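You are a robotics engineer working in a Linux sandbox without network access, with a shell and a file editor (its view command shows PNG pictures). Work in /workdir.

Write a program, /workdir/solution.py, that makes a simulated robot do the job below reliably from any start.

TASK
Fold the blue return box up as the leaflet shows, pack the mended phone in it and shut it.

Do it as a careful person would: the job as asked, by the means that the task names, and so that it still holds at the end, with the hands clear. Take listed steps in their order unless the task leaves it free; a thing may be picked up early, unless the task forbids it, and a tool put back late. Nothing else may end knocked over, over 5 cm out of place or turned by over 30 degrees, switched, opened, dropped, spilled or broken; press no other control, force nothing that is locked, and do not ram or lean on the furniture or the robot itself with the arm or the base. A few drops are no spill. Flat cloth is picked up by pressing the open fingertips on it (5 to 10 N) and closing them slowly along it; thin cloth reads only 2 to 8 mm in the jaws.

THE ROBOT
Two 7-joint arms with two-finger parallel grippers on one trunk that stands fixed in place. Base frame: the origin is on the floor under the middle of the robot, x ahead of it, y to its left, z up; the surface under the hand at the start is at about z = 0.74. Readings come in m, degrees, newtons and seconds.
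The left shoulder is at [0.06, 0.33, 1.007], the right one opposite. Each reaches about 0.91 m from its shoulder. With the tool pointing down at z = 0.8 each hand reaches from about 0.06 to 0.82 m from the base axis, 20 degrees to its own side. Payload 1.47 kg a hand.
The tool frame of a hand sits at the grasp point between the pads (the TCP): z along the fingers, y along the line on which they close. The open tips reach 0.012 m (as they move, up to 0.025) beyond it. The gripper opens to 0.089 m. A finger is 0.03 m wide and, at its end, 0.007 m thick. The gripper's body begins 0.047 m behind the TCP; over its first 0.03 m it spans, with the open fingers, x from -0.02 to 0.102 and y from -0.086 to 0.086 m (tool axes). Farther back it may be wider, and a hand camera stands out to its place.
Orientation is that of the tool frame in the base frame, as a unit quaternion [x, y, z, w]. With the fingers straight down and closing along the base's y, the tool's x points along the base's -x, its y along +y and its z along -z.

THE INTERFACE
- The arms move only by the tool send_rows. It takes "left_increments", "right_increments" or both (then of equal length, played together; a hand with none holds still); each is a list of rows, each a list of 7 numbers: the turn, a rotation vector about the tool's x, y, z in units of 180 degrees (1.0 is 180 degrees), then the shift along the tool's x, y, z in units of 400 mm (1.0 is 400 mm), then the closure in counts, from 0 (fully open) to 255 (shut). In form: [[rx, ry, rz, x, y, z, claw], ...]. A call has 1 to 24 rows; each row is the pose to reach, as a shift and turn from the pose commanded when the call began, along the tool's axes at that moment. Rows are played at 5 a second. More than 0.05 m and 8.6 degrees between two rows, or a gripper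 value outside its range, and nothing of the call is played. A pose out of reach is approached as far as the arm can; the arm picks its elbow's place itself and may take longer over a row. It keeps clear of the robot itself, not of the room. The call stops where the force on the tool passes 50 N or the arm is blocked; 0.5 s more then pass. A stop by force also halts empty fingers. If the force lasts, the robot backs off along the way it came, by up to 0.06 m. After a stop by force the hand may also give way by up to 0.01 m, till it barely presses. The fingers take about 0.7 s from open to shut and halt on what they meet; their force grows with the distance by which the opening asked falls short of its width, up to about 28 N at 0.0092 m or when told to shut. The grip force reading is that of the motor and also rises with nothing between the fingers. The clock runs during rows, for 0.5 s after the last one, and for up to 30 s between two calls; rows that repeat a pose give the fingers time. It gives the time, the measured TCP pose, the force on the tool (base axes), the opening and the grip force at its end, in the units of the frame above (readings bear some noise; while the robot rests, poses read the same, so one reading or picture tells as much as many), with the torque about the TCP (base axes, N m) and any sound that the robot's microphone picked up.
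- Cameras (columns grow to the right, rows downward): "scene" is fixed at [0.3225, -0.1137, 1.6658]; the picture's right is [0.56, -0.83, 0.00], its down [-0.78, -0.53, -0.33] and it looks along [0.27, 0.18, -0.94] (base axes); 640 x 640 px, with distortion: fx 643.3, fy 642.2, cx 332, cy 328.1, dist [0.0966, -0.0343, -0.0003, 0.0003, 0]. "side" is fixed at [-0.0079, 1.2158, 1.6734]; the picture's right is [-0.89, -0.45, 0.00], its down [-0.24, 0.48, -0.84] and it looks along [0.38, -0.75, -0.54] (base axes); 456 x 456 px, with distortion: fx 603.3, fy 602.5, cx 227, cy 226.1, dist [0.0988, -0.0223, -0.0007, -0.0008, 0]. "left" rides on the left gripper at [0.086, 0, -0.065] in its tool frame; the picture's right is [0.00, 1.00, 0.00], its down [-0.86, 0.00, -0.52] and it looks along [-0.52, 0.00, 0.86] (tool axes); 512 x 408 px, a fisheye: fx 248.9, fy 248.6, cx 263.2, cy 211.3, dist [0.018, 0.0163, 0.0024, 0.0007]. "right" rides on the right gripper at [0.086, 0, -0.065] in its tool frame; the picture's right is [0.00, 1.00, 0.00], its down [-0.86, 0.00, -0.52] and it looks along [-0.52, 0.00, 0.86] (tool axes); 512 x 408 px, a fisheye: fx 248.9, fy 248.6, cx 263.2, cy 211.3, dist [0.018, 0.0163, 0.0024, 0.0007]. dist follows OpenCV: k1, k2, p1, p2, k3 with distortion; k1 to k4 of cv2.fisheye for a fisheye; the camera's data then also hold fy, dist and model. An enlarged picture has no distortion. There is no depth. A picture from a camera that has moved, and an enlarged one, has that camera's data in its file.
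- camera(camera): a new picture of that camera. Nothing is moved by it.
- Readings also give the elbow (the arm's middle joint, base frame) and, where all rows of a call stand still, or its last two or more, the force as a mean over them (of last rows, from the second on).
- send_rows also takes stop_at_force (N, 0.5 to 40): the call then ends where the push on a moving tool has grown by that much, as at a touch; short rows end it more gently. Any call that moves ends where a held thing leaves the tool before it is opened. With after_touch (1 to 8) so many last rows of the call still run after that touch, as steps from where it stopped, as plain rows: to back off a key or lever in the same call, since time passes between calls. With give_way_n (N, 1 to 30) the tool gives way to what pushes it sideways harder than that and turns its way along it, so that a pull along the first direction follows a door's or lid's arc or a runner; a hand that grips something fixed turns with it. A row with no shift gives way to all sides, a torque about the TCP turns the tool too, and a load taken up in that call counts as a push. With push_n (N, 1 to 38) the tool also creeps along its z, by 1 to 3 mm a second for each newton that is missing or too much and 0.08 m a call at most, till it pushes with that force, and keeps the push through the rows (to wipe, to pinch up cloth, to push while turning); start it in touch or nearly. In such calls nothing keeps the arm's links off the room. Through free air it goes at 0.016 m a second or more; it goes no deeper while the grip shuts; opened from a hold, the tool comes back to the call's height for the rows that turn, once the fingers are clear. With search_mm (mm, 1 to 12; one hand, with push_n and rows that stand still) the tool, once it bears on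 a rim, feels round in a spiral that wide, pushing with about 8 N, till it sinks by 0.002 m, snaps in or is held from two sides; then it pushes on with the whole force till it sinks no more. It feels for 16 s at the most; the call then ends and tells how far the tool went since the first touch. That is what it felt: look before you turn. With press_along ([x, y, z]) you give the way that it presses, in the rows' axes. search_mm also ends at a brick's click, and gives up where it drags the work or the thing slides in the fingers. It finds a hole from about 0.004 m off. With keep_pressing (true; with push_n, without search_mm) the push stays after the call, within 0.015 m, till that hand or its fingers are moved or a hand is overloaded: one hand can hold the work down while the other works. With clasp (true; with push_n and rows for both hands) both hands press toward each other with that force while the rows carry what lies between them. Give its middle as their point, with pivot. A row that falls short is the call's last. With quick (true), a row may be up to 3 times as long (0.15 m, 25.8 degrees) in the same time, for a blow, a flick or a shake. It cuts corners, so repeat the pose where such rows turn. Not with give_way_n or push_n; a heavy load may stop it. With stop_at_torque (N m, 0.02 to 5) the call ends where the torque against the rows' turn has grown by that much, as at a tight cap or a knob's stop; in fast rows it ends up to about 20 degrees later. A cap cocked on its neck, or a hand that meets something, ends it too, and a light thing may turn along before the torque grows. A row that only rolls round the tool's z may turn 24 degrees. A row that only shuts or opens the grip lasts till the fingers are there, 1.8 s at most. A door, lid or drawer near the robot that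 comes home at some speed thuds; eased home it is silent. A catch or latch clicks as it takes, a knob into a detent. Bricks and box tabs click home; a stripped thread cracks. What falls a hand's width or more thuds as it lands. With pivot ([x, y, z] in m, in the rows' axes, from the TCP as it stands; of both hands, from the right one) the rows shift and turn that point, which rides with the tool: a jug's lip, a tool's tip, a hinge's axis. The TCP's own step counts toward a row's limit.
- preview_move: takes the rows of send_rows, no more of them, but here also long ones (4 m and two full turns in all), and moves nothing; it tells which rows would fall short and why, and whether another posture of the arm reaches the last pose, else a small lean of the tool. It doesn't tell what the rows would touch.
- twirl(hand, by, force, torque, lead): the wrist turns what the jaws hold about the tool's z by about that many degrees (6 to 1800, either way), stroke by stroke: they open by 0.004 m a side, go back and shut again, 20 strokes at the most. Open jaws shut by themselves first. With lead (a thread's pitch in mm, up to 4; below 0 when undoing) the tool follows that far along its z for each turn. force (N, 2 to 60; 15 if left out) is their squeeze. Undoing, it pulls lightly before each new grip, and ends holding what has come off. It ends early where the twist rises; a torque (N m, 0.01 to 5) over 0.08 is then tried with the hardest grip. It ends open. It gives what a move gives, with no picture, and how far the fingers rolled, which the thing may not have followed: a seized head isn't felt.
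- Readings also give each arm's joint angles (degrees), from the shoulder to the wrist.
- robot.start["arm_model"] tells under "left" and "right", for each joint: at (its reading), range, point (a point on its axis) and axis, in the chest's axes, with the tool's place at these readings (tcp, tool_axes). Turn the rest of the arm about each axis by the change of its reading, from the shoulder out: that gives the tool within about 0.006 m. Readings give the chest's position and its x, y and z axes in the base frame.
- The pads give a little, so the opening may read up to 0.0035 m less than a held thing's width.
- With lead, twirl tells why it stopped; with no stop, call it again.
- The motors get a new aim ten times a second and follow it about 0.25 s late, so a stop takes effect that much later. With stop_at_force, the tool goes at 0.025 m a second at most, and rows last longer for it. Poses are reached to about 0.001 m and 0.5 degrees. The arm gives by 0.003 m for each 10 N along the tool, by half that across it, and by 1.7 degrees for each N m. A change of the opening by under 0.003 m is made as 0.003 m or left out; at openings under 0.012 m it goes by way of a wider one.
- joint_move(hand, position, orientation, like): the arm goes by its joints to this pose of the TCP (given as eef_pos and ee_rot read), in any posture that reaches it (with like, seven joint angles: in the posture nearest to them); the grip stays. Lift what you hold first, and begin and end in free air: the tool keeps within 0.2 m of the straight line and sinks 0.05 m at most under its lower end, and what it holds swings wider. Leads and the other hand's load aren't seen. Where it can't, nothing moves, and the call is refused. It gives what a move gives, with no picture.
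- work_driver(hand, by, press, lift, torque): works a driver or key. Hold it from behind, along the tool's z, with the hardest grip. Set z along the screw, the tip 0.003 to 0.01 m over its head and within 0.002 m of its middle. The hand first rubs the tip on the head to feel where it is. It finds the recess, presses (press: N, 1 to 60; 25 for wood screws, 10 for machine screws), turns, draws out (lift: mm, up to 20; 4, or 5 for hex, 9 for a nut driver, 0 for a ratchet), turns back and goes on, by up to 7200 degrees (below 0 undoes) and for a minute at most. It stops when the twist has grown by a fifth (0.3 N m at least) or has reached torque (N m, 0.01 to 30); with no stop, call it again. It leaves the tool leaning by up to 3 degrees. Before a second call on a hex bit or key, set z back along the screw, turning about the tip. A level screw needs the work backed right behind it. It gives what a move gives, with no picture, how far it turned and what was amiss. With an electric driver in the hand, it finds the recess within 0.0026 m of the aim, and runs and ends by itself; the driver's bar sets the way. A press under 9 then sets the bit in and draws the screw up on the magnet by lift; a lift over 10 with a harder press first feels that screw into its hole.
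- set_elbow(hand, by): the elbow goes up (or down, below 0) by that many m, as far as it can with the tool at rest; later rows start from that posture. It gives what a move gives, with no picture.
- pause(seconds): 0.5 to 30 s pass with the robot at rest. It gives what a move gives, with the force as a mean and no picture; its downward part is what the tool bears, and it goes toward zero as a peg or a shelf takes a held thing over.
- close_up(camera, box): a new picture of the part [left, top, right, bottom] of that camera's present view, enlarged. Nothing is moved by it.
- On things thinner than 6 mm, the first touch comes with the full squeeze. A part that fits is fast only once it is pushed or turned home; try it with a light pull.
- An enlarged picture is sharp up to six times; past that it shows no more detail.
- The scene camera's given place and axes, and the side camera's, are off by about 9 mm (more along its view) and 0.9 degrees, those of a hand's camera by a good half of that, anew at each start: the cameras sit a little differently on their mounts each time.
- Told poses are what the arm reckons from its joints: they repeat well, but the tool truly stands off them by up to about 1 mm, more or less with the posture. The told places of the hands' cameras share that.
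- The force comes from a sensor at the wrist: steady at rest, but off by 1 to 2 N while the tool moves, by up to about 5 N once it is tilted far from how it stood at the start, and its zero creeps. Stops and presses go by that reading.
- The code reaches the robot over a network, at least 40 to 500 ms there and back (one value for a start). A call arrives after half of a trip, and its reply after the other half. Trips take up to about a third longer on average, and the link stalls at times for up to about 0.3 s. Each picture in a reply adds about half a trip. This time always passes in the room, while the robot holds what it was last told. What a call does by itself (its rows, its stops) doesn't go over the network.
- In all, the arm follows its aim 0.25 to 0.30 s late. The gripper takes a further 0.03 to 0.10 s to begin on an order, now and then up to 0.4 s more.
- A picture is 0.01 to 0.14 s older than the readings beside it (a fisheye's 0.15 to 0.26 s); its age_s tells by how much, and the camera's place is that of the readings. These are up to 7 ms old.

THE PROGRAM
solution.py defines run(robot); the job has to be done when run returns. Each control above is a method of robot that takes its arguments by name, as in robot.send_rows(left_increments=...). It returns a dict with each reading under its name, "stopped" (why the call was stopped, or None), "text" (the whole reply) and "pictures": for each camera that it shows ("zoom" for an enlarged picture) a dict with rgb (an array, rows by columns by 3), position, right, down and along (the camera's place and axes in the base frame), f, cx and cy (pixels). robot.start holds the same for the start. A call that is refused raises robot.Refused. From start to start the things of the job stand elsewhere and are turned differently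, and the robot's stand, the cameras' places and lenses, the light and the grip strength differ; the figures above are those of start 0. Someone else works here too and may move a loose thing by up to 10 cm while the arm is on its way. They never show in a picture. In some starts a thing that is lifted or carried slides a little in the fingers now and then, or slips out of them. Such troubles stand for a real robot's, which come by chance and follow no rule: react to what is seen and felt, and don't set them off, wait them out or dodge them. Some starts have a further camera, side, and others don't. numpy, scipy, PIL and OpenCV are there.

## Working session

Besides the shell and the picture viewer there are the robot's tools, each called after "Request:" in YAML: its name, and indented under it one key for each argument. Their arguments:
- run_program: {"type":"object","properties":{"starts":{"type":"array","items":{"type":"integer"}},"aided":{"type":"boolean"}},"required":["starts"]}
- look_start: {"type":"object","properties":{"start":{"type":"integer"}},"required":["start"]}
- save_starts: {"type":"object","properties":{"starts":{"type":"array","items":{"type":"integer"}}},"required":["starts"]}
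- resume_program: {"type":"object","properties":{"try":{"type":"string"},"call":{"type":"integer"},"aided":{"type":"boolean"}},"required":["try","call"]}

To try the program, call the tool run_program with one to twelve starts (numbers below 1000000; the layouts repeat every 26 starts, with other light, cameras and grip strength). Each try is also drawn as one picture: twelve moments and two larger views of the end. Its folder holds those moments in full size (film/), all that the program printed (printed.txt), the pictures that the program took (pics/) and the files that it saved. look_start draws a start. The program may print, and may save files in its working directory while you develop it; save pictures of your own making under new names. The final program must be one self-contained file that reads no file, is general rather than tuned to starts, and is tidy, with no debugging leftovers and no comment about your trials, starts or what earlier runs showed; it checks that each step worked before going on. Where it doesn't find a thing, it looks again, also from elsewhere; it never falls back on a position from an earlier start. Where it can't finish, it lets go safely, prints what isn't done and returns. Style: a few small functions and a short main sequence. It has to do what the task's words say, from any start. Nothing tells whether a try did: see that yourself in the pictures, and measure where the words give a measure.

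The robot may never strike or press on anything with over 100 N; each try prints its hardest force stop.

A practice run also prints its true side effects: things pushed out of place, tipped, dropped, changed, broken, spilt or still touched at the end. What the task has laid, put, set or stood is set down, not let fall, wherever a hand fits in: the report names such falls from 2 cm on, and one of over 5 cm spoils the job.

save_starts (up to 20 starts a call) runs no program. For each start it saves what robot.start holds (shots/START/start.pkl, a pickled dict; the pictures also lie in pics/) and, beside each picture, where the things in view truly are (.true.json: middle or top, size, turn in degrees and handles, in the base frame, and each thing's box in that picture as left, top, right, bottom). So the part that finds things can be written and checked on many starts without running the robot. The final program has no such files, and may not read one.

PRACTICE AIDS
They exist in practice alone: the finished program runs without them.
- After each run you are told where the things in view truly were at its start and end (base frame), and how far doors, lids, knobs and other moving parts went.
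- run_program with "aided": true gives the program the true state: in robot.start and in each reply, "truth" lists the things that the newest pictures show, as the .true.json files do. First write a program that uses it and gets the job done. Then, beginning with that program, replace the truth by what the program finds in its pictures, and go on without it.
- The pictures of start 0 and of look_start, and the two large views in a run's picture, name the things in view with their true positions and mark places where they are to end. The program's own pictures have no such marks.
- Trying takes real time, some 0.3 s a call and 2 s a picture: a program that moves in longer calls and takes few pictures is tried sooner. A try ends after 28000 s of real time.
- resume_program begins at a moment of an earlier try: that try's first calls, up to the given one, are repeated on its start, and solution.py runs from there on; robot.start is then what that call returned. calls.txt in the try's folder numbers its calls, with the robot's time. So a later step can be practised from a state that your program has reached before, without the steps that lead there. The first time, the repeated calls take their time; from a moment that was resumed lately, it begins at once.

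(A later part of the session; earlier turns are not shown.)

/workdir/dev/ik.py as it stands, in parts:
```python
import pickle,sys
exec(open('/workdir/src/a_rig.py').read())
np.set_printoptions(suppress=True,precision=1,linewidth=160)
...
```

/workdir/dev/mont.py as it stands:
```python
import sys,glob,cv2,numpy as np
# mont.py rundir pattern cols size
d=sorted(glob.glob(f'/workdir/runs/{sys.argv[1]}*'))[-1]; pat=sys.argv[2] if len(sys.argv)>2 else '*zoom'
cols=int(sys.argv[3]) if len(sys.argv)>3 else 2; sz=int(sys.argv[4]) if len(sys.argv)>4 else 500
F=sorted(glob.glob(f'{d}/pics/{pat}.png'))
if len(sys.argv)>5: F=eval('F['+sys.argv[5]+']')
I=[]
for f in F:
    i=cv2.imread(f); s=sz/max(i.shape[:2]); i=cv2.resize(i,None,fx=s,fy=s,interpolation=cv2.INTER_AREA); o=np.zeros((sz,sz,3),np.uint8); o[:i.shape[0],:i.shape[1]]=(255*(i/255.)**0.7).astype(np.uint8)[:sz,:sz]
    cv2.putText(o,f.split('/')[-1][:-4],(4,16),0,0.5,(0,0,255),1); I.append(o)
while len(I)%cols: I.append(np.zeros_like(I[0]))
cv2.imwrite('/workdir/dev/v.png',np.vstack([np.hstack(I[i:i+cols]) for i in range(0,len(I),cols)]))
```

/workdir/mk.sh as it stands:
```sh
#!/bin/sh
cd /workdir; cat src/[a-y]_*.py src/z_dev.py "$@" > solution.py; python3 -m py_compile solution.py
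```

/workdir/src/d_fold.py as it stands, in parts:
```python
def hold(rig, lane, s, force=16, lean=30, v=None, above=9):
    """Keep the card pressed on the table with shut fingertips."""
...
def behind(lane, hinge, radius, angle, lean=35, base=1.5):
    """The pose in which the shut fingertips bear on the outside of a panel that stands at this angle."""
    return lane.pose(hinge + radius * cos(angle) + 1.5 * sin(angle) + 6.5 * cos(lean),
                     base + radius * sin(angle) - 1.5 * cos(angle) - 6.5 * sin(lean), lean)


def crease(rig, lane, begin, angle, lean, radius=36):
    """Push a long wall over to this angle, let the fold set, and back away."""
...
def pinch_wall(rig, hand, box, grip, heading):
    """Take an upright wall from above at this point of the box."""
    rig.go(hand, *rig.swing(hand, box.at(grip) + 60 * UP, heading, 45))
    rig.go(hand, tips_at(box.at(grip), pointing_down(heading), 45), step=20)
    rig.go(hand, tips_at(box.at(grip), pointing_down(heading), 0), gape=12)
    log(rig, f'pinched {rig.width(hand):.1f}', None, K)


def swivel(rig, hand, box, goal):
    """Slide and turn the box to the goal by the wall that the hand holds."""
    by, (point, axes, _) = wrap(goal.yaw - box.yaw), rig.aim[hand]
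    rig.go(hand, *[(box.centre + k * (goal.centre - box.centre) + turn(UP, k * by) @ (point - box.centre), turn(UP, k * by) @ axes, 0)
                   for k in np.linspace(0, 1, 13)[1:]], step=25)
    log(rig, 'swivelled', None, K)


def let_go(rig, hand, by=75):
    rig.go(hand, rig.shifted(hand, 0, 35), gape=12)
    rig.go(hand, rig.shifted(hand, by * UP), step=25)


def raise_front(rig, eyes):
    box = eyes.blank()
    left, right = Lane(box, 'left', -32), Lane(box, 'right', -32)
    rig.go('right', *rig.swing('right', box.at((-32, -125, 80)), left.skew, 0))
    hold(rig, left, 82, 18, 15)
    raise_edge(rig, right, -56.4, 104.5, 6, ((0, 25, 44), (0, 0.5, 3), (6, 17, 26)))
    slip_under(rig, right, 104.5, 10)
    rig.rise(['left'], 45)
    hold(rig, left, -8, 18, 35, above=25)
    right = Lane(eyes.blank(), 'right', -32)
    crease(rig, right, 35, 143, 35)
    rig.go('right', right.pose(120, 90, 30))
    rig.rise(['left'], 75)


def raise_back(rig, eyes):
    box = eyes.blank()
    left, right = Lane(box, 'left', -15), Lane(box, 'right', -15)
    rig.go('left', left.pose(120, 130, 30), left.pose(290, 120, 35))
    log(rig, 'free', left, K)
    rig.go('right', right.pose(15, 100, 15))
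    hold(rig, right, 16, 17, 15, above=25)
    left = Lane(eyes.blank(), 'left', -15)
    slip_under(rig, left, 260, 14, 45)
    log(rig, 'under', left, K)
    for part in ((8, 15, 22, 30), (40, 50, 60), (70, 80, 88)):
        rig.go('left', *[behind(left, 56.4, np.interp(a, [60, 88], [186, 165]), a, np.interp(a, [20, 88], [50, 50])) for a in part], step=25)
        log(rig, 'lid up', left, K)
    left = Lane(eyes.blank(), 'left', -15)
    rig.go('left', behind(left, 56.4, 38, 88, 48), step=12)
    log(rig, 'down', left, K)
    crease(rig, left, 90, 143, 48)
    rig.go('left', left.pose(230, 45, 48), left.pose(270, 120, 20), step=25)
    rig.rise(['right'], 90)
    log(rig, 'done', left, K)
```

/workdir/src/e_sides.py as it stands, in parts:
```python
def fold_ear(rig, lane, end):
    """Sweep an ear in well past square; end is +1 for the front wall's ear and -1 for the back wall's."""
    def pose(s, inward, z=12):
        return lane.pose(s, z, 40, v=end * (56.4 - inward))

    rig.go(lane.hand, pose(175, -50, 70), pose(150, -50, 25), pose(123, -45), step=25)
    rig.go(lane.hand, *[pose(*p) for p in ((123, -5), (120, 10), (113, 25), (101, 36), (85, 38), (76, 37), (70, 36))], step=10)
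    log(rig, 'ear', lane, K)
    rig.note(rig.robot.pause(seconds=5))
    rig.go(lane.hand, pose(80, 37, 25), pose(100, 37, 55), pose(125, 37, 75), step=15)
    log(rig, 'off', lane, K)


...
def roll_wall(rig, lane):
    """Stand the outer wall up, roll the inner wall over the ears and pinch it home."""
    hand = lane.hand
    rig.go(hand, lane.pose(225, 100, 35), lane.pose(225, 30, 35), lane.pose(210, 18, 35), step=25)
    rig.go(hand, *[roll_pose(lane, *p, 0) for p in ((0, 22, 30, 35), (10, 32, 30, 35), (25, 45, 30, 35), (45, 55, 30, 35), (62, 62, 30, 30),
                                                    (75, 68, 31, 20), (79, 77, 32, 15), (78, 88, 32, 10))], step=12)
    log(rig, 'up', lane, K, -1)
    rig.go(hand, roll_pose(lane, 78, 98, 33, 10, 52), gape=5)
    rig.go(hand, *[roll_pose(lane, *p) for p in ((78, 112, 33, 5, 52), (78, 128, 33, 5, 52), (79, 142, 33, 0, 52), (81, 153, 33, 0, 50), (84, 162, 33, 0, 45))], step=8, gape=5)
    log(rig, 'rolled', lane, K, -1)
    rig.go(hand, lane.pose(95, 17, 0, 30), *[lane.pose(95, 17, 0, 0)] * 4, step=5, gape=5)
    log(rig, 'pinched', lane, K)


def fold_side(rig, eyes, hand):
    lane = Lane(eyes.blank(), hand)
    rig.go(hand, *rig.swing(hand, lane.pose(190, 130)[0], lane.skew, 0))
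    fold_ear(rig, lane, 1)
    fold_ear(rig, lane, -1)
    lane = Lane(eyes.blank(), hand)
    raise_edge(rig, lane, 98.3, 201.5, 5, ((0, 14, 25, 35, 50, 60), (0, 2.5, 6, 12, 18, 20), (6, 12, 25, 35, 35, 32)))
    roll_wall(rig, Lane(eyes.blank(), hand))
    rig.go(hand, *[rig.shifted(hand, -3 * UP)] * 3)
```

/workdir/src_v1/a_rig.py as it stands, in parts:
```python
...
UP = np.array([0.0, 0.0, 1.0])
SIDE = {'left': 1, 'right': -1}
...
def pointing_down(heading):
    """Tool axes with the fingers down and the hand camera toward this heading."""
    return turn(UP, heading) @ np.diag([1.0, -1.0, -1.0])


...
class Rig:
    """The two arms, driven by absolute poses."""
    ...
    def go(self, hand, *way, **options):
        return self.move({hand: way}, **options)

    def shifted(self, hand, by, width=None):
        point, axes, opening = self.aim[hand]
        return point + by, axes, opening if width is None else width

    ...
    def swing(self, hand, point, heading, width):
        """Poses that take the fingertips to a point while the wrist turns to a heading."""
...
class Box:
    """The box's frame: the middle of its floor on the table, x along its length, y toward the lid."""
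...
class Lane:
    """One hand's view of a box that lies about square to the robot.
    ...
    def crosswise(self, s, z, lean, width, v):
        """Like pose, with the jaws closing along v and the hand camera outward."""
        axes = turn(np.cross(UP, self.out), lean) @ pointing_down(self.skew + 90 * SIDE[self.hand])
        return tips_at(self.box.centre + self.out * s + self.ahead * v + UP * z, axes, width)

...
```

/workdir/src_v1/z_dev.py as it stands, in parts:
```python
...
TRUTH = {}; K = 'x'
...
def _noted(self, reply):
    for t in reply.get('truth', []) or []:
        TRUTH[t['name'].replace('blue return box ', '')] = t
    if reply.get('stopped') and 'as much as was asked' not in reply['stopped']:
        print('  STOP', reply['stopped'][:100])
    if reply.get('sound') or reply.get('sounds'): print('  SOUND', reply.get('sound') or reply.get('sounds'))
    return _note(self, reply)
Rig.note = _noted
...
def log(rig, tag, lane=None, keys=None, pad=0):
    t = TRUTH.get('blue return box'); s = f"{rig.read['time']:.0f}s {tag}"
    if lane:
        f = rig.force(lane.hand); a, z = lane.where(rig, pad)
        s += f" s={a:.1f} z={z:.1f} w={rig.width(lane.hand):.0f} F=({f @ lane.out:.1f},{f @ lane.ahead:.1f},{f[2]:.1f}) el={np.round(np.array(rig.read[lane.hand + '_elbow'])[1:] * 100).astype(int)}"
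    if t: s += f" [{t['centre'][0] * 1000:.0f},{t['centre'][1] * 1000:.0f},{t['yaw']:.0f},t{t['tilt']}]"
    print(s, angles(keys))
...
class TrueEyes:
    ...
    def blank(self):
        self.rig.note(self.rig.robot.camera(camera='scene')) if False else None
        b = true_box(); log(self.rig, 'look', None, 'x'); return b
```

Request:
resume_program:
  try: "050_start6"
  call: 119
  aided: true

```text
start 6: the program ran to its end; ended at 311 s after 14 calls; force stops 0; side effects: none; picture: runs/051_start6/film.png
truly, at the start (base frame, m): blue return box middle [0.458, 0.104, 0.741], turned -96.0 degrees; mended phone middle [0.56, -0.242, 0.748], turned 41.0 degrees; blue return box inside top [0.462, 0.104, 0.743], turned -96.0 degrees; blue return box left inner wall middle [0.475, 0.28, 0.741], turned to 0.0 degrees (shut 90.0, open 0.0); blue return box left wall top middle [0.473, 0.253, 0.741], turned to 0.0 degrees (shut 90.0, open 0.0); blue return box left outer wall middle [0.47, 0.226, 0.741], turned to 0.0 degrees (shut 90.0, open 0.0); blue return box left back ear middle [0.548, 0.215, 0.741], turned to 0.0 degrees (shut 90.0, open 0.0); blue return box right inner wall middle [0.44, -0.072, 0.741], turned to 0.0 degrees (shut 90.0, open 0.0); blue return box left front ear middle [0.391, 0.231, 0.741], turned to -0.0 degrees (shut 90.0, open 0.0); blue return box left lid wing middle [0.629, 0.192, 0.741], turned to 0.0 degrees (shut 90.0, open 0.0); blue return box right wall top middle [0.443, -0.045, 0.741], turned to 0.0 degrees (shut 90.0, open 0.0); blue return box right outer wall middle [0.445, -0.018, 0.741], turned to 0.0 degrees (shut 90.0, open 0.0); blue return box back wall middle [0.538, 0.096, 0.741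], turned to -0.0 degrees (shut 90.0, open 0.0); blue return box right front ear middle [0.367, -0.007, 0.741], turned to -0.0 degrees (shut 90.0, open 0.0); blue return box right back ear middle [0.525, -0.022, 0.741], turned to 0.0 degrees (shut 90.0, open 0.0); blue return box front wall middle [0.378, 0.112, 0.741], turned to 0.0 degrees (shut 90.0, open 0.0)
truly, at the end (base frame, m): blue return box middle [0.504, 0.025, 0.741], turned 91.0 degrees; mended phone middle [0.56, -0.242, 0.748], turned 41.0 degrees; blue return box inside top [0.5, 0.025, 0.743], turned 91.0 degrees; blue return box left inner wall middle [0.506, -0.082, 0.796], turned to 62.8 degrees (shut 90.0, open 0.0); blue return box right inner wall middle [0.503, 0.133, 0.795], turned to 70.3 degrees (shut 90.0, open 0.0); blue return box left wall top middle [0.506, -0.103, 0.782], turned to 40.9 degrees (shut 90.0, open 0.0); blue return box right wall top middle [0.502, 0.154, 0.782], turned to 33.9 degrees (shut 90.0, open 0.0); blue return box right front ear middle [0.538, 0.124, 0.767], turned to 82.7 degrees (shut 90.0, open 0.0); blue return box left back ear middle [0.471, -0.072, 0.767], turned to 85.5 degrees (shut 90.0, open 0.0); blue return box left lid wing middle [0.411, -0.08, 0.836], turned to 1.1 degrees (shut 90.0, open 0.0); blue return box left front ear middle [0.541, -0.072, 0.767], turned to 82.5 degrees (shut 90.0, open 0.0); blue return box right back ear middle [0.468, 0.123, 0.767], turned to 82.8 degrees (shut 90.0, open 0.0); blue return box left outer wall middle [0.506, -0.088, 0.76], turned to 50.5 degrees (shut 90.0, open 0.0); blue return box right outer wall middle [0.503, 0.139, 0.76], turned to 50.3 degrees (shut 90.0, open 0.0); blue return box right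 lid wing middle [0.408, 0.128, 0.836], turned to 0.5 degrees (shut 90.0, open 0.0); blue return box lid middle [0.411, 0.024, 0.834], turned to -27.8 degrees (shut 90.0, open 0.0)
truly, parts that move: blue return box left inner wall turns from 90 (shut) to 0 (open) degrees: 0 at the start, 0 to 110.9 on the way, 62.8 at the end; blue return box left wall top turns from 90 (shut) to 0 (open) degrees: 0 at the start, 0 to 74.6 on the way, 40.9 at the end; blue return box left outer wall turns from 90 (shut) to 0 (open) degrees: 0 at the start, 0 to 90.4 on the way, 50.5 at the end; blue return box left back ear turns from 90 (shut) to 0 (open) degrees: 0 at the start, -11.4 to 147.1 on the way, 85.5 at the end; blue return box right inner wall turns from 90 (shut) to 0 (open) degrees: 0 at the start, 0 to 122.2 on the way, 70.3 at the end; blue return box left front ear turns from 90 (shut) to 0 (open) degrees: -0 at the start, -0.9 to 149.3 on the way, 82.5 at the end; blue return box left lid wing turns from 90 (shut) to 0 (open) degrees: 0 at the start, 0 to 1.1 on the way, 1.1 at the end; blue return box right wall top turns from 90 (shut) to 0 (open) degrees: 0 at the start, 0 to 67.3 on the way, 33.9 at the end
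297s look [505,25,90,t0] 
299s open s=95.0 z=21.7 w=35 F=(-0.3,0.0,1.1) el=[ 32 126] [504,25,90,t0] fw=86 row=88 rwt=53 riw=102 low=88 lwt=64 liw=94
302s free s=95.2 z=90.5 w=35 F=(0.2,0.1,0.3) el=[ 32 128] [504,25,91,t0] fw=86 l=-28 row=52 rwt=34 riw=70 low=52 lwt=41 liw=63
305s pressed s=93.4 z=52.5 w=0 F=(-0.1,-1.6,6.3) el=[ 32 127] [504,25,91,t0] fw=84 l=-28 row=51 rwt=38 riw=82 low=51 lwt=46 liw=74
306s pressed s=92.8 z=52.1 w=0 F=(-0.7,-1.1,9.5) el=[ 32 127] [504,25,91,t0] fw=84 l=-28 row=52 rwt=38 riw=82 low=52 lwt=46 liw=74
308s pressed s=92.1 z=51.9 w=0 F=(-0.8,-3.0,14.1) el=[ 32 127] [504,25,91,t0] fw=84 bw=83 l=-28 row=53 rwt=38 riw=83 low=53 lwt=46 liw=74
309s pressed s=91.1 z=51.3 w=0 F=(-1.0,-4.7,18.3) el=[ 32 127] [504,25,91,t0] fw=84 bw=83 l=-28 row=54 rwt=37 riw=83 low=55 lwt=45 liw=75
311s free s=95.0 z=91.9 w=0 F=(0.1,0.2,0.0) el=[ 32 128] [504,25,91,t0] fw=84 bw=83 l=-28 row=50 rwt=34 riw=70 low=50 lwt=41 liw=63
```

```bash
cd /workdir; grep -h -E "up |rolled|pinched|down|free|pressed|SOUND" runs/044_start6/printed.txt runs/045_start6/printed.txt | cut -c1-170; python3 dev/mont.py 051 '*zoom' 2 600
```

```text
362s lid free s=180.1 z=140.4 w=0 F=(-0.1,-0.8,0.4) el=[-31 130] [484,47,90,t0] fw=85 bw=90 l=-41 tf=47 llw=88 lfe=74 lbe=89 low=6 lwt=27 liw=-0
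369s up s=69.9 z=63.6 w=0 F=(-0.4,-0.9,2.2) el=[-28 127] [485,47,90,t0] fw=83 bw=90 l=-41 tf=47 llw=88 lfe=90 lbe=90 low=90 lwt=60 liw=10
390s free s=94.9 z=86.7 w=40 F=(-0.5,-0.4,-0.4) el=[-27 127] [484,47,90,t0] fw=86 bw=90 l=-41 tf=47 llw=88 lfe=90 lbe=90 low=90 lwt=78 liw=101
387s down s=95.9 z=17.6 w=9 F=(2.9,-2.7,9.4) el=[-26 125] [484,47,90,t0] fw=86 bw=90 low=90 lwt=70 liw=110
446s up s=73.3 z=64.3 w=0 F=(-0.1,0.3,2.6) el=[ 31 129] [484,48,90,t0] fw=86 bw=83 l=-41 rfe=89 rbe=89 row=87 rwt=59 riw=11
451s rolled s=79.7 z=22.4 w=46 F=(-1.9,0.2,3.0) el=[ 30 127] [484,48,90,t0] fw=86 bw=83 l=-41 rfe=89 rbe=90 row=88 rwt=88 riw=70
457s pinched s=95.9 z=16.8 w=9 F=(2.2,0.0,3.1) el=[ 30 127] [484,49,90,t0] fw=86 bw=83 l=-41 rfe=90 rbe=90 row=90 rwt=71 riw=109
458s down s=95.8 z=16.8 w=9 F=(4.6,-5.1,13.9) el=[ 30 127] [484,49,90,t0] fw=86 bw=83 l=-41 low=90 lwt=73 liw=107 row=90 rwt=71 riw=109
463s free s=95.7 z=81.9 w=36 F=(0.0,0.0,0.0) el=[ 31 129] [483,48,90,t0] fw=86 bw=83 l=-41 low=90 lwt=74 liw=105 row=90 rwt=72 riw=107
466s pressed s=93.5 z=51.3 w=0 F=(1.0,-2.9,13.4) el=[ 30 128] [484,48,90,t0] fw=89 bw=83 l=-41 low=90 lwt=82 liw=98 row=90 rwt=81 riw=98
469s free s=94.9 z=113.8 w=0 F=(0.3,0.3,0.2) el=[ 31 129] [484,48,90,t0] fw=89 bw=83 l=-40 low=90 lwt=82 liw=98 row=90 rwt=81 riw=98
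```

View /workdir/dev/v.png

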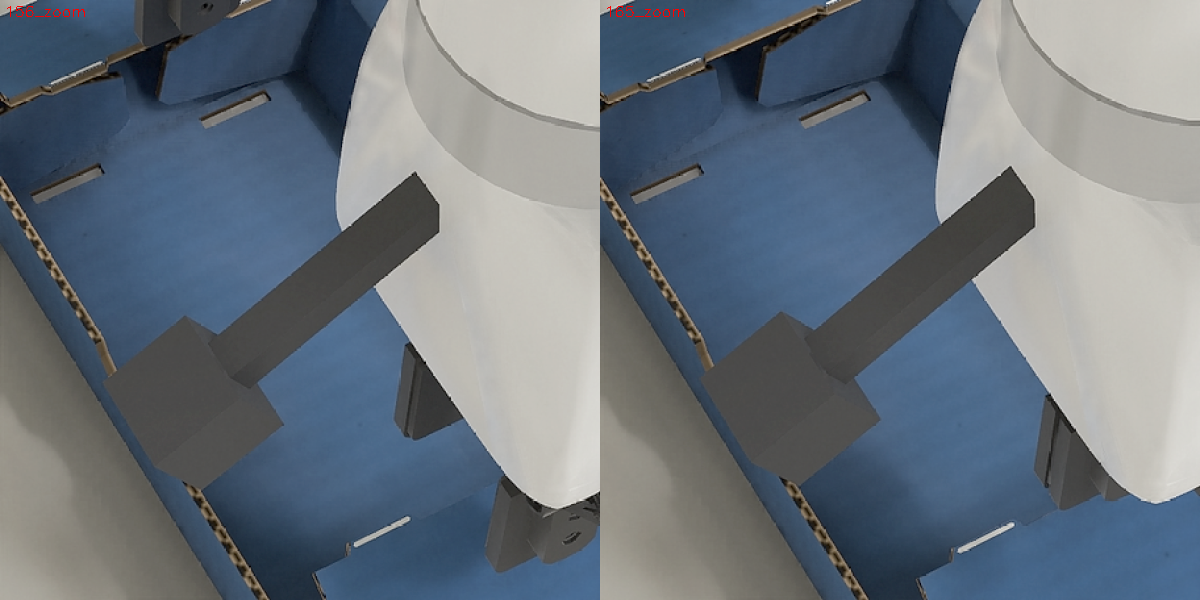

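```bash
cd /workdir; python3 - <<'EOF'
s=open('src/z_dev.py').read()
s=s.replace("""    if reply.get('sound') or reply.get('sounds'): print('  SOUND', reply.get('sound') or reply.get('sounds'))
""","""    for line in reply.get('text', '').splitlines():
        if any(w in line.lower() for w in ('sound', 'click', 'heard', 'thud', 'microph', 'crack')): print('  SOUND', line[:120], [k for k in reply if 'left' not in k and 'right' not in k])
""")
open('src/z_dev.py','w').write(s)
s=open('src/d_fold.py').read()
s=s.replace("crease(rig, left, 90, 143, 48)","crease(rig, left, 90, 149, 48, 39)").replace("crease(rig, right, 35, 143, 35)","crease(rig, right, 35, 149, 35)").replace("behind(left, 56.4, 38, 88, 48)","behind(left, 56.4, 39, 88, 48)")
open('src/d_fold.py','w').write(s)
s=open('src/e_sides.py').read()
s=s.replace("def pose(s, inward, z=12):","def pose(s, inward, z=20):")
s=s.replace("rig.go(lane.hand, pose(80, 37, 25), pose(100, 37, 55), pose(125, 37, 75), step=15)","rig.go(lane.hand, pose(76, 37, 17), pose(85, 38, 13), pose(101, 36, 9), pose(113, 32, 8), pose(130, 30, 10), pose(165, 30, 65), step=12)")
s=s.replace("rig.go(hand, lane.pose(95, 17, 0, 30), *[lane.pose(95, 17, 0, 0)] * 4, step=5, gape=5)","""for z, w in ((19, 30), (15, 21), (11, 13), (8, 0)):
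        rig.go(hand, *[lane.pose(95, z, 0, w)] * 2, step=5, gape=5)
        log(rig, f'close {w}', lane, K)""")
open('src/e_sides.py','w').write(s)
EOF
cat > dev/x2.py <<'EOF'
def run(robot):
    global K
    rig = Rig(robot); K = 'fw bw l lbe'; eyes = TrueEyes(rig)
    raise_back(rig, eyes)
    box = eyes.blank(); K = 'fw bw l rfe rbe row rwt riw'
    pinch_wall(rig, 'right', box, np.array([-60, -58, 18]), box.yaw)
    swivel(rig, 'right', box, Box(500, 25, 90))
    rig.go('right', *[rig.shifted('right', -4 * UP)] * 3); log(rig, 'down', Lane(box, 'right'), K)
    fold_side(rig, eyes, 'left')
EOF
./mk.sh dev/x2.py
```

```text
(no output)
```

Request:
resume_program:
  try: "049_start6"
  call: 43
  aided: true

```text
start 6: the program ran to its end; ended at 231 s after 55 calls; force stops 1, the hardest at 50 N; side effects: return box front is still touched; return box right side is still touched; return box right inner is still touched; picture: runs/052_start6/film.png
truly, at the start (base frame, m): blue return box middle [0.458, 0.104, 0.741], turned -96.0 degrees; mended phone middle [0.56, -0.242, 0.748], turned 41.0 degrees; blue return box inside top [0.462, 0.104, 0.743], turned -96.0 degrees; blue return box left inner wall middle [0.475, 0.28, 0.741], turned to 0.0 degrees (shut 90.0, open 0.0); blue return box left wall top middle [0.473, 0.253, 0.741], turned to 0.0 degrees (shut 90.0, open 0.0); blue return box left outer wall middle [0.47, 0.226, 0.741], turned to 0.0 degrees (shut 90.0, open 0.0); blue return box left back ear middle [0.548, 0.215, 0.741], turned to 0.0 degrees (shut 90.0, open 0.0); blue return box right inner wall middle [0.44, -0.072, 0.741], turned to 0.0 degrees (shut 90.0, open 0.0); blue return box left front ear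 middle [0.391, 0.231, 0.741], turned to -0.0 degrees (shut 90.0, open 0.0); blue return box left lid wing middle [0.629, 0.192, 0.741], turned to 0.0 degrees (shut 90.0, open 0.0); blue return box right wall top middle [0.443, -0.045, 0.741], turned to 0.0 degrees (shut 90.0, open 0.0); blue return box right outer wall middle [0.445, -0.018, 0.741], turned to 0.0 degrees (shut 90.0, open 0.0); blue return box back wall middle [0.538, 0.096, 0.741], turned to -0.0 degrees (shut 90.0, open 0.0); blue return box right front ear middle [0.367, -0.007, 0.741], turned to -0.0 degrees (shut 90.0, open 0.0); blue return box right back ear middle [0.525, -0.022, 0.741], turned to 0.0 degrees (shut 90.0, open 0.0); blue return box front wall middle [0.378, 0.112, 0.741], turned to 0.0 degrees (shut 90.0, open 0.0)
truly, at the end (base frame, m): blue return box middle [0.504, 0.027, 0.742], turned 89.0 degrees; mended phone middle [0.56, -0.242, 0.748], turned 41.0 degrees; blue return box inside top [0.5, 0.027, 0.743], turned 89.0 degrees; blue return box right wall top middle [0.505, 0.122, 0.791], turned to 72.4 degrees (shut 90.0, open 0.0); blue return box right inner wall middle [0.505, 0.119, 0.768], turned to 107.9 degrees (shut 90.0, open 0.0); blue return box right outer wall middle [0.505, 0.125, 0.766], turned to 89.9 degrees (shut 90.0, open 0.0); blue return box right front ear middle [0.537, 0.122, 0.764], turned to 89.5 degrees (shut 90.0, open 0.0); blue return box front wall middle [0.56, 0.026, 0.765], turned to 90.8 degrees (shut 90.0, open 0.0); blue return box left front ear middle [0.559, -0.093, 0.764], turned to -0.8 degrees (shut 90.0, open 0.0); blue return box right back ear middle [0.426, 0.138, 0.762], turned to -51.1 degrees (shut 90.0, open 0.0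); blue return box left outer wall middle [0.502, -0.096, 0.742], turned to 0.6 degrees (shut 90.0, open 0.0); blue return box left wall top middle [0.502, -0.123, 0.742], turned to -0.1 degrees (shut 90.0, open 0.0); blue return box back wall middle [0.443, 0.027, 0.766], turned to 80.3 degrees (shut 90.0, open 0.0); blue return box right lid wing middle [0.398, 0.132, 0.827], turned to 0.4 degrees (shut 90.0, open 0.0); blue return box left inner wall middle [0.502, -0.15, 0.743], turned to -0.0 degrees (shut 90.0, open 0.0); blue return box left back ear middle [0.427, -0.086, 0.762], turned to -39.1 degrees (shut 90.0, open 0.0)
truly, parts that move: blue return box left inner wall turns from 90 (shut) to 0 (open) degrees: 0 at the start, 0 to 0 on the way, -0 at the end; blue return box left wall top turns from 90 (shut) to 0 (open) degrees: 0 at the start, -0.1 to 0 on the way, -0.1 at the end; blue return box left outer wall turns from 90 (shut) to 0 (open) degrees: 0 at the start, 0 to 1.6 on the way, 0.6 at the end; blue return box left back ear turns from 90 (shut) to 0 (open) degrees: 0 at the start, -69.6 to 0.5 on the way, -39.1 at the end; blue return box right inner wall turns from 90 (shut) to 0 (open) degrees: 0 at the start, 0 to 109.6 on the way, 107.9 at the end; blue return box left front ear turns from 90 (shut) to 0 (open) degrees: -0 at the start, -11.5 to 0.5 on the way, -0.8 at the end; blue return box left lid wing turns from 90 (shut) to 0 (open) degrees: 0 at the start, 0 to 0.4 on the way, 0.4 at the end; blue return box right wall top turns from 90 (shut) to 0 (open) degrees: 0 at the start, 0 to 84.5 on the way, 72.4 at the end
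4,5.5) el=[-27 121] [502,26,90,t0] fw=90 bw=88 l=-39 rfe=-1 rbe=-39 row=0 rwt=0 riw=-0
160s look [502,26,90,t0] 
168s ear s=69.8 z=19.5 w=0 F=(0.9,-0.3,0.4) el=[ 41 122] [502,27,90,t0] fw=90 bw=88 l=-39 rfe=146 rbe=-39 row=0 rwt=0 riw=-0
177s off s=164.8 z=64.7 w=0 F=(0.6,0.3,0.3) el=[ 42 125] [502,27,90,t0] fw=90 bw=88 l=-39 rfe=85 rbe=-39 row=0 rwt=0 riw=-0
184s ear s=70.2 z=19.6 w=0 F=(0.6,0.2,0.1) el=[ 40 124] [502,27,90,t0] fw=90 bw=86 l=-39 rfe=85 rbe=-40 row=0 rwt=0 riw=-0
193s off s=165.4 z=64.0 w=0 F=(0.4,-0.1,0.1) el=[ 39 128] [502,27,90,t0] fw=90 bw=86 l=-39 rfe=85 rbe=-40 row=0 rwt=0 riw=-0
193s look [502,27,90,t0] 
198s table -1.0 s=209.6 z=0.9 w=46 F=(0.1,0.4,4.0) el=[ 36 126] [502,27,90,t0] fw=90 bw=86 l=-39 rfe=85 rbe=-40 row=0 rwt=0 riw=-0
199s edge 199.0 s=200.6 z=0.9 w=46 F=(3.0,-0.1,4.4) el=[ 36 126] [502,27,90,t0] fw=90 bw=86 l=-39 rfe=85 rbe=-40 row=0 rwt=0 riw=-0
201s edge 196.6 s=198.7 z=0.8 w=46 F=(3.7,-0.2,5.0) el=[ 35 126] [502,27,90,t0] fw=90 bw=86 l=-39 rfe=85 rbe=-39 row=0 rwt=0 riw=-0
202s edge 194.5 s=198.2 z=0.8 w=46 F=(4.8,-0.2,5.2) el=[ 35 126] [502,27,90,t0] fw=90 bw=86 l=-39 rfe=85 rbe=-39 row=0 rwt=0 riw=-0
203s edge 193.2 s=196.6 z=0.7 w=46 F=(4.7,0.0,3.4) el=[ 35 126] [502,25,90,t0] fw=90 bw=86 l=-39 rfe=85 rbe=-39 row=0 rwt=0 riw=-0
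204s edge 192.2 s=196.2 z=0.7 w=47 F=(6.1,-0.2,5.0) el=[ 35 126] [502,25,90,t0] fw=90 bw=86 l=-39 rfe=85 rbe=-39 row=0 rwt=0 riw=-0
209s lifted s=135.8 z=73.0 w=46 F=(2.3,0.3,0.7) el=[ 40 127] [502,24,91,t0] fw=90 bw=86 l=-39 rfe=85 rbe=-39 row=26 rwt=57 riw=13
212s look [503,26,90,t0] 
218s up s=73.9 z=65.6 w=0 F=(0.9,0.0,2.4) el=[ 34 127] [502,25,90,t0] fw=90 bw=84 l=-39 rfe=89 rbe=-47 row=83 rwt=63 riw=11
223s rolled s=79.7 z=23.5 w=46 F=(-1.9,1.3,3.1) el=[ 32 126] [502,27,90,t0] fw=90 bw=81 l=-39 rfe=89 rbe=-46 row=88 rwt=80 riw=77
225s close 30 s=94.4 z=19.7 w=30 F=(-0.7,-0.2,1.7) el=[ 32 126] [502,27,90,t0] fw=90 bw=80 l=-39 rfe=89 rbe=-47 row=88 rwt=83 riw=74
226s close 21 s=94.2 z=16.6 w=21 F=(-1.7,0.1,2.7) el=[ 32 126] [502,28,90,t1] fw=90 bw=80 l=-39 rfe=89 rbe=-48 row=88 rwt=84 riw=81
228s close 13 s=94.4 z=16.3 w=16 F=(1.5,-2.2,11.2) el=[ 32 125] [503,29,89,t0] fw=91 bw=80 l=-39 rfe=90 rbe=-50 row=89 rwt=78 riw=91
230s close 0 s=95.6 z=15.9 w=10 F=(3.3,-3.2,16.8) el=[ 32 125] [504,27,89,t1] fw=91 bw=80 l=-39 rfe=90 rbe=-51 row=90 rwt=71 riw=110
230s pinched s=95.6 z=15.9 w=10 F=(3.3,-3.2,16.8) el=[ 32 125] [504,27,89,t1] fw=91 bw=80 l=-39 rfe=90 rbe=-51 row=90 rwt=71 riw=110
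```

```bash
cd /workdir; head -16 runs/052_start6/printed.txt | cut -c1-140 | tail -9; tail -9 runs/052_start6/calls.txt; cat > dev/x3.py <<'EOF'
def fine(): return ' '.join(f"{TRUTH['right ' + k]['now']:.1f}" for k in ('outer wall', 'wall top', 'inner wall'))
def run(robot):
    global K
    rig = Rig(robot); K = 'fw bw'; eyes = TrueEyes(rig); rig.aim['left'] = (*rig.pose('left'), 45)
    box = eyes.blank(); L = Lane(box, 'left')
    for w in (22, 19, 16, 13, 0):
        rig.go('left', L.pose(95, 17, 0, 30), L.pose(95, 13, 0, w), L.pose(95, 13, 0, w), step=5, gape=4); log(rig, f'close {w} ' + fine(), L, K)
        print([l for l in rig.read['text'].splitlines() if not l.startswith(('left', 'right', 'chest', 'time'))])
        rig.go('left', L.pose(95, 17, 0, 36), gape=5); log(rig, f'  open ' + fine(), L, K)
        if TRUTH['right wall top']['now'] + TRUTH['right inner wall']['now'] > 172: break
EOF
./mk.sh dev/x3.py
```

```text
118s lid up s=155.3 z=156.7 w=0 F=(1.5,0.2,-0.5) el=[ 36 129] [497,32,-2,t0] fw=83 bw=52 l=11 lbe=0
120s lid up s=68.4 z=161.2 w=0 F=(1.7,0.2,0.5) el=[ 34 129] [497,32,-2,t0] fw=83 bw=80 l=10 lbe=0
120s look [497,32,-2,t0] 
123s down s=65.2 z=34.7 w=0 F=(3.6,0.3,0.8) el=[ 38 125] [497,32,-2,t0] fw=83 bw=84 l=1 lbe=0
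126s over s=33.1 z=24.9 w=0 F=(12.9,-6.9,21.6) el=[ 38 124] [498,31,-2,t0] fw=83 bw=134 l=-41 lbe=-0
126s   holder s=16.4 z=2.8 w=0 F=(2.7,-0.8,19.5) el=[-25 124] [498,31,-2,t0] 
127s over s=29.8 z=21.5 w=0 F=(16.4,-8.3,29.4) el=[ 38 124] [498,31,-2,t0] fw=83 bw=143 l=-56 lbe=-17
127s   holder s=16.5 z=2.8 w=0 F=(2.6,-0.6,19.4) el=[-25 124] [498,31,-2,t0] 
128s over s=28.3 z=19.7 w=0 F=(16.5,-7.2,30.9) el=[ 38 124] [498,30,-2,t0] fw=83 bw=148 l=-62 lbe=-29
90 213.4 s send_rows
91 218.1 s send_rows
92 221.0 s send_rows
93 223.0 s send_rows
94 224.7 s send_rows
95 226.0 s send_rows
96 227.8 s send_rows
97 229.9 s send_rows
98 231.1 s send_rows
```

Request:
resume_program:
  try: "052_start6"
  call: 93
  aided: true

```text
start 6: the program ran to its end; ended at 236 s after 6 calls; force stops 0; side effects: return box front is still touched; picture: runs/053_start6/film.png
truly, at the start (base frame, m): blue return box middle [0.458, 0.104, 0.741], turned -96.0 degrees; mended phone middle [0.56, -0.242, 0.748], turned 41.0 degrees; blue return box inside top [0.462, 0.104, 0.743], turned -96.0 degrees; blue return box left inner wall middle [0.475, 0.28, 0.741], turned to 0.0 degrees (shut 90.0, open 0.0); blue return box left wall top middle [0.473, 0.253, 0.741], turned to 0.0 degrees (shut 90.0, open 0.0); blue return box left outer wall middle [0.47, 0.226, 0.741], turned to 0.0 degrees (shut 90.0, open 0.0); blue return box left back ear middle [0.548, 0.215, 0.741], turned to 0.0 degrees (shut 90.0, open 0.0); blue return box right inner wall middle [0.44, -0.072, 0.741], turned to 0.0 degrees (shut 90.0, open 0.0); blue return box left front ear middle [0.391, 0.231, 0.741], turned to -0.0 degrees (shut 90.0, open 0.0); blue return box left lid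 wing middle [0.629, 0.192, 0.741], turned to 0.0 degrees (shut 90.0, open 0.0); blue return box right wall top middle [0.443, -0.045, 0.741], turned to 0.0 degrees (shut 90.0, open 0.0); blue return box right outer wall middle [0.445, -0.018, 0.741], turned to 0.0 degrees (shut 90.0, open 0.0); blue return box back wall middle [0.538, 0.096, 0.741], turned to -0.0 degrees (shut 90.0, open 0.0); blue return box right front ear middle [0.367, -0.007, 0.741], turned to -0.0 degrees (shut 90.0, open 0.0); blue return box right back ear middle [0.525, -0.022, 0.741], turned to 0.0 degrees (shut 90.0, open 0.0); blue return box front wall middle [0.378, 0.112, 0.741], turned to 0.0 degrees (shut 90.0, open 0.0)
truly, at the end (base frame, m): blue return box middle [0.501, 0.028, 0.743], turned 90.0 degrees; mended phone middle [0.56, -0.242, 0.748], turned 41.0 degrees; blue return box inside top [0.497, 0.028, 0.744], turned 90.0 degrees; blue return box right wall top middle [0.502, 0.123, 0.792], turned to 73.9 degrees (shut 90.0, open 0.0); blue return box right inner wall middle [0.502, 0.119, 0.769], turned to 104.9 degrees (shut 90.0, open 0.0); blue return box right outer wall middle [0.502, 0.126, 0.767], turned to 89.6 degrees (shut 90.0, open 0.0); blue return box right front ear middle [0.533, 0.123, 0.764], turned to 89.5 degrees (shut 90.0, open 0.0); blue return box front wall middle [0.558, 0.028, 0.765], turned to 90.9 degrees (shut 90.0, open 0.0); blue return box left front ear middle [0.559, -0.092, 0.764], turned to -0.8 degrees (shut 90.0, open 0.0); blue return box right back ear middle [0.423, 0.139, 0.762], turned to -46.4 degrees (shut 90.0, open 0.0); blue return box left outer wall middle [0.502, -0.095, 0.743], turned to 0.6 degrees (shut 90.0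, open 0.0); blue return box left wall top middle [0.502, -0.122, 0.743], turned to -0.1 degrees (shut 90.0, open 0.0); blue return box back wall middle [0.44, 0.027, 0.767], turned to 77.9 degrees (shut 90.0, open 0.0); blue return box right lid wing middle [0.392, 0.131, 0.827], turned to 0.4 degrees (shut 90.0, open 0.0); blue return box left inner wall middle [0.502, -0.149, 0.743], turned to -0.0 degrees (shut 90.0, open 0.0); blue return box left back ear middle [0.426, -0.087, 0.763], turned to -38.9 degrees (shut 90.0, open 0.0)
truly, parts that move: blue return box left inner wall turns from 90 (shut) to 0 (open) degrees: 0 at the start, 0 to 0 on the way, -0 at the end; blue return box left wall top turns from 90 (shut) to 0 (open) degrees: 0 at the start, -0.1 to 0 on the way, -0.1 at the end; blue return box left outer wall turns from 90 (shut) to 0 (open) degrees: 0 at the start, 0 to 0.6 on the way, 0.6 at the end; blue return box left back ear turns from 90 (shut) to 0 (open) degrees: 0 at the start, -69.6 to 0.5 on the way, -38.9 at the end; blue return box right inner wall turns from 90 (shut) to 0 (open) degrees: 0 at the start, 0 to 105.2 on the way, 104.9 at the end; blue return box left front ear turns from 90 (shut) to 0 (open) degrees: -0 at the start, -0.9 to -0 on the way, -0.8 at the end; blue return box left lid wing turns from 90 (shut) to 0 (open) degrees: 0 at the start, 0 to 0.4 on the way, 0.4 at the end; blue return box right wall top turns from 90 (shut) to 0 (open) degrees: 0 at the start, 0 to 84.5 on the way, 73.9 at the end
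223s look [502,27,90,t0] 
225s close 22 88.5 84.5 80.6 s=93.2 z=14.0 w=23 F=(-4.1,0.0,5.9) el=[ 32 125] [502,28,90,t0] fw=90 bw=80
['stops so far: 1, the hardest at 50 N']
227s   open 88.2 84.2 75.7 s=96.0 z=14.7 w=36 F=(-1.6,0.0,-0.2) el=[ 32 125] [502,28,90,t1] fw=90 bw=79
228s close 19 88.5 84.1 81.2 s=93.5 z=13.8 w=20 F=(-4.2,-0.5,3.8) el=[ 32 125] [502,29,90,t0] fw=90 bw=80
['stops so far: 1, the hardest at 50 N']
230s   open 88.1 83.3 75.6 s=96.0 z=14.9 w=36 F=(-1.6,0.0,-0.1) el=[ 32 125] [501,29,90,t1] fw=90 bw=79
  STOP stopped in row 7 (left hand): the held thing left the tool; the commanded pose is now the measured o
234s close 16 89.6 73.6 105.2 s=96.6 z=10.8 w=16 F=(0.0,0.2,0.4) el=[ 32 125] [501,27,90,t1] fw=91 bw=78
['stops so far: 1, the hardest at 50 N', 'stopped in row 7 (left hand): the held thing left the tool; the commanded pose is now the measured one']
235s   open 89.6 73.9 104.9 s=94.3 z=17.2 w=36 F=(0.1,0.2,0.4) el=[ 32 126] [501,28,90,t1] fw=91 bw=78
```

```bash
cd /workdir; python3 - <<'EOF'
s=open('src/a_rig.py').read()
s=s.replace("and the hand camera outward.","and the hand camera inward.").replace("pointing_down(self.skew + 90 * SIDE[self.hand])","pointing_down(self.skew - 90 * SIDE[self.hand])")
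open('src/a_rig.py','w').write(s)
s=open('src/d_fold.py').read()
s=s.replace("crease(rig, left, 90, 149, 48, 39)","crease(rig, left, 90, 138, 48, 39)").replace("crease(rig, right, 35, 149, 35)","crease(rig, right, 35, 150, 35)")
s=s.replace("""    hold(rig, left, -8, 18, 35, above=25)
    right = Lane(eyes.blank(), 'right', -32)
""","""    hold(rig, left, -8, 18, 35, above=25)
    rig.go('right', *[behind(right, 56.4, 36, a) for a in (35, 50, 65, 80)], step=10)
    right = Lane(eyes.blank(), 'right', -32)
""").replace("crease(rig, right, 35, 150, 35)","crease(rig, right, 85, 150, 35)")
open('src/d_fold.py','w').write(s)
s=open('src/e_sides.py').read()
i=s.index("    for z, w in ((19, 30)"); j=s.index('def fold_side')
s=s[:i]+'''    for z, width in ((18, 30), (14, 22), (13, 19), (12, 16), (12, 13)):
        rig.go(hand, *[lane.pose(95, z, 0, width)] * 2, step=5, gape=4)
        log(rig, f'close {width}', lane, K)
    rig.go(hand, lane.pose(95, 14, 0, 36), gape=6)
    rig.go(hand, lane.pose(95, 70, 0, 36), lane.pose(95, 66), step=20)
    log(rig, 'free', lane, K)


def clamp_back(rig, lane):
    """Pinch the end of the back wall, which stands it upright, and press the box on the table."""
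    hand = lane.hand
    rig.go(hand, *rig.swing(hand, lane.pose(200, 120, v=-60)[0], lane.skew - 90 * SIDE[hand], 44))
    rig.go(hand, lane.crosswise(165, 85, 50, 44, -60), lane.crosswise(82, 19, 50, 44, -60), step=20)
    log(rig, 'astride', lane, K)
    rig.go(hand, lane.crosswise(82, 19, 50, 0, -56.4), gape=8)
    rig.go(hand, *[lane.crosswise(82, 15, 50, 0, -56.4)] * 3, step=3)
    log(rig, 'clamped', lane, K)


def unclamp(rig, lane):
    rig.go(lane.hand, lane.crosswise(82, 19, 50, 30, -56.4), gape=10)
    rig.go(lane.hand, lane.crosswise(165, 85, 50, 30, -56.4), lane.crosswise(200, 130, 0, 0, -40))


'''+s[j:]
s=s.replace("""    rig.go(hand, *[rig.shifted(hand, -3 * UP)] * 3)
""","""    rig.go(hand, *[lane.pose(95, 45)] * 3, step=5)
    log(rig, 'pressed', lane, K)
    rig.go(hand, lane.pose(95, 62), lane.pose(95, 62, 0, 36), lane.pose(95, 24, 0, 36), step=20)
    rig.go(hand, lane.pose(95, 24), *[lane.pose(95, 20)] * 3, gape=10)
    log(rig, 'holds', lane, K)
""")
s=s.replace("rig.go(lane.hand, pose(175, -50, 70), pose(150, -50, 25), pose(123, -45), step=25)","back = -66 if end > 0 else -48\n    rig.go(lane.hand, pose(185, back, 70), pose(160, back, 25), pose(120, back), step=25)")
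open('src/e_sides.py','w').write(s)
EOF
cat > dev/x2.py <<'EOF'
def run(robot):
    global K
    rig = Rig(robot); K = 'fw bw l lfe lbe'; eyes = TrueEyes(rig)
    raise_front(rig, eyes)
    raise_back(rig, eyes)
    box = eyes.blank(); K = 'fw bw l lfe lbe low lwt liw'
    pinch_wall(rig, 'right', box, np.array([-60, -58, 18]), box.yaw)
    swivel(rig, 'right', box, Box(500, 25, 90))
    left = Lane(eyes.blank(), 'left')
    clamp_back(rig, left)
    let_go(rig, 'right', 110)
    fold_side(rig, eyes, 'right')
    unclamp(rig, left); K = 'fw bw l rfe rbe row rwt riw'
    fold_side(rig, eyes, 'left')
EOF
./mk.sh dev/x2.py
```

```text
(no output)
```

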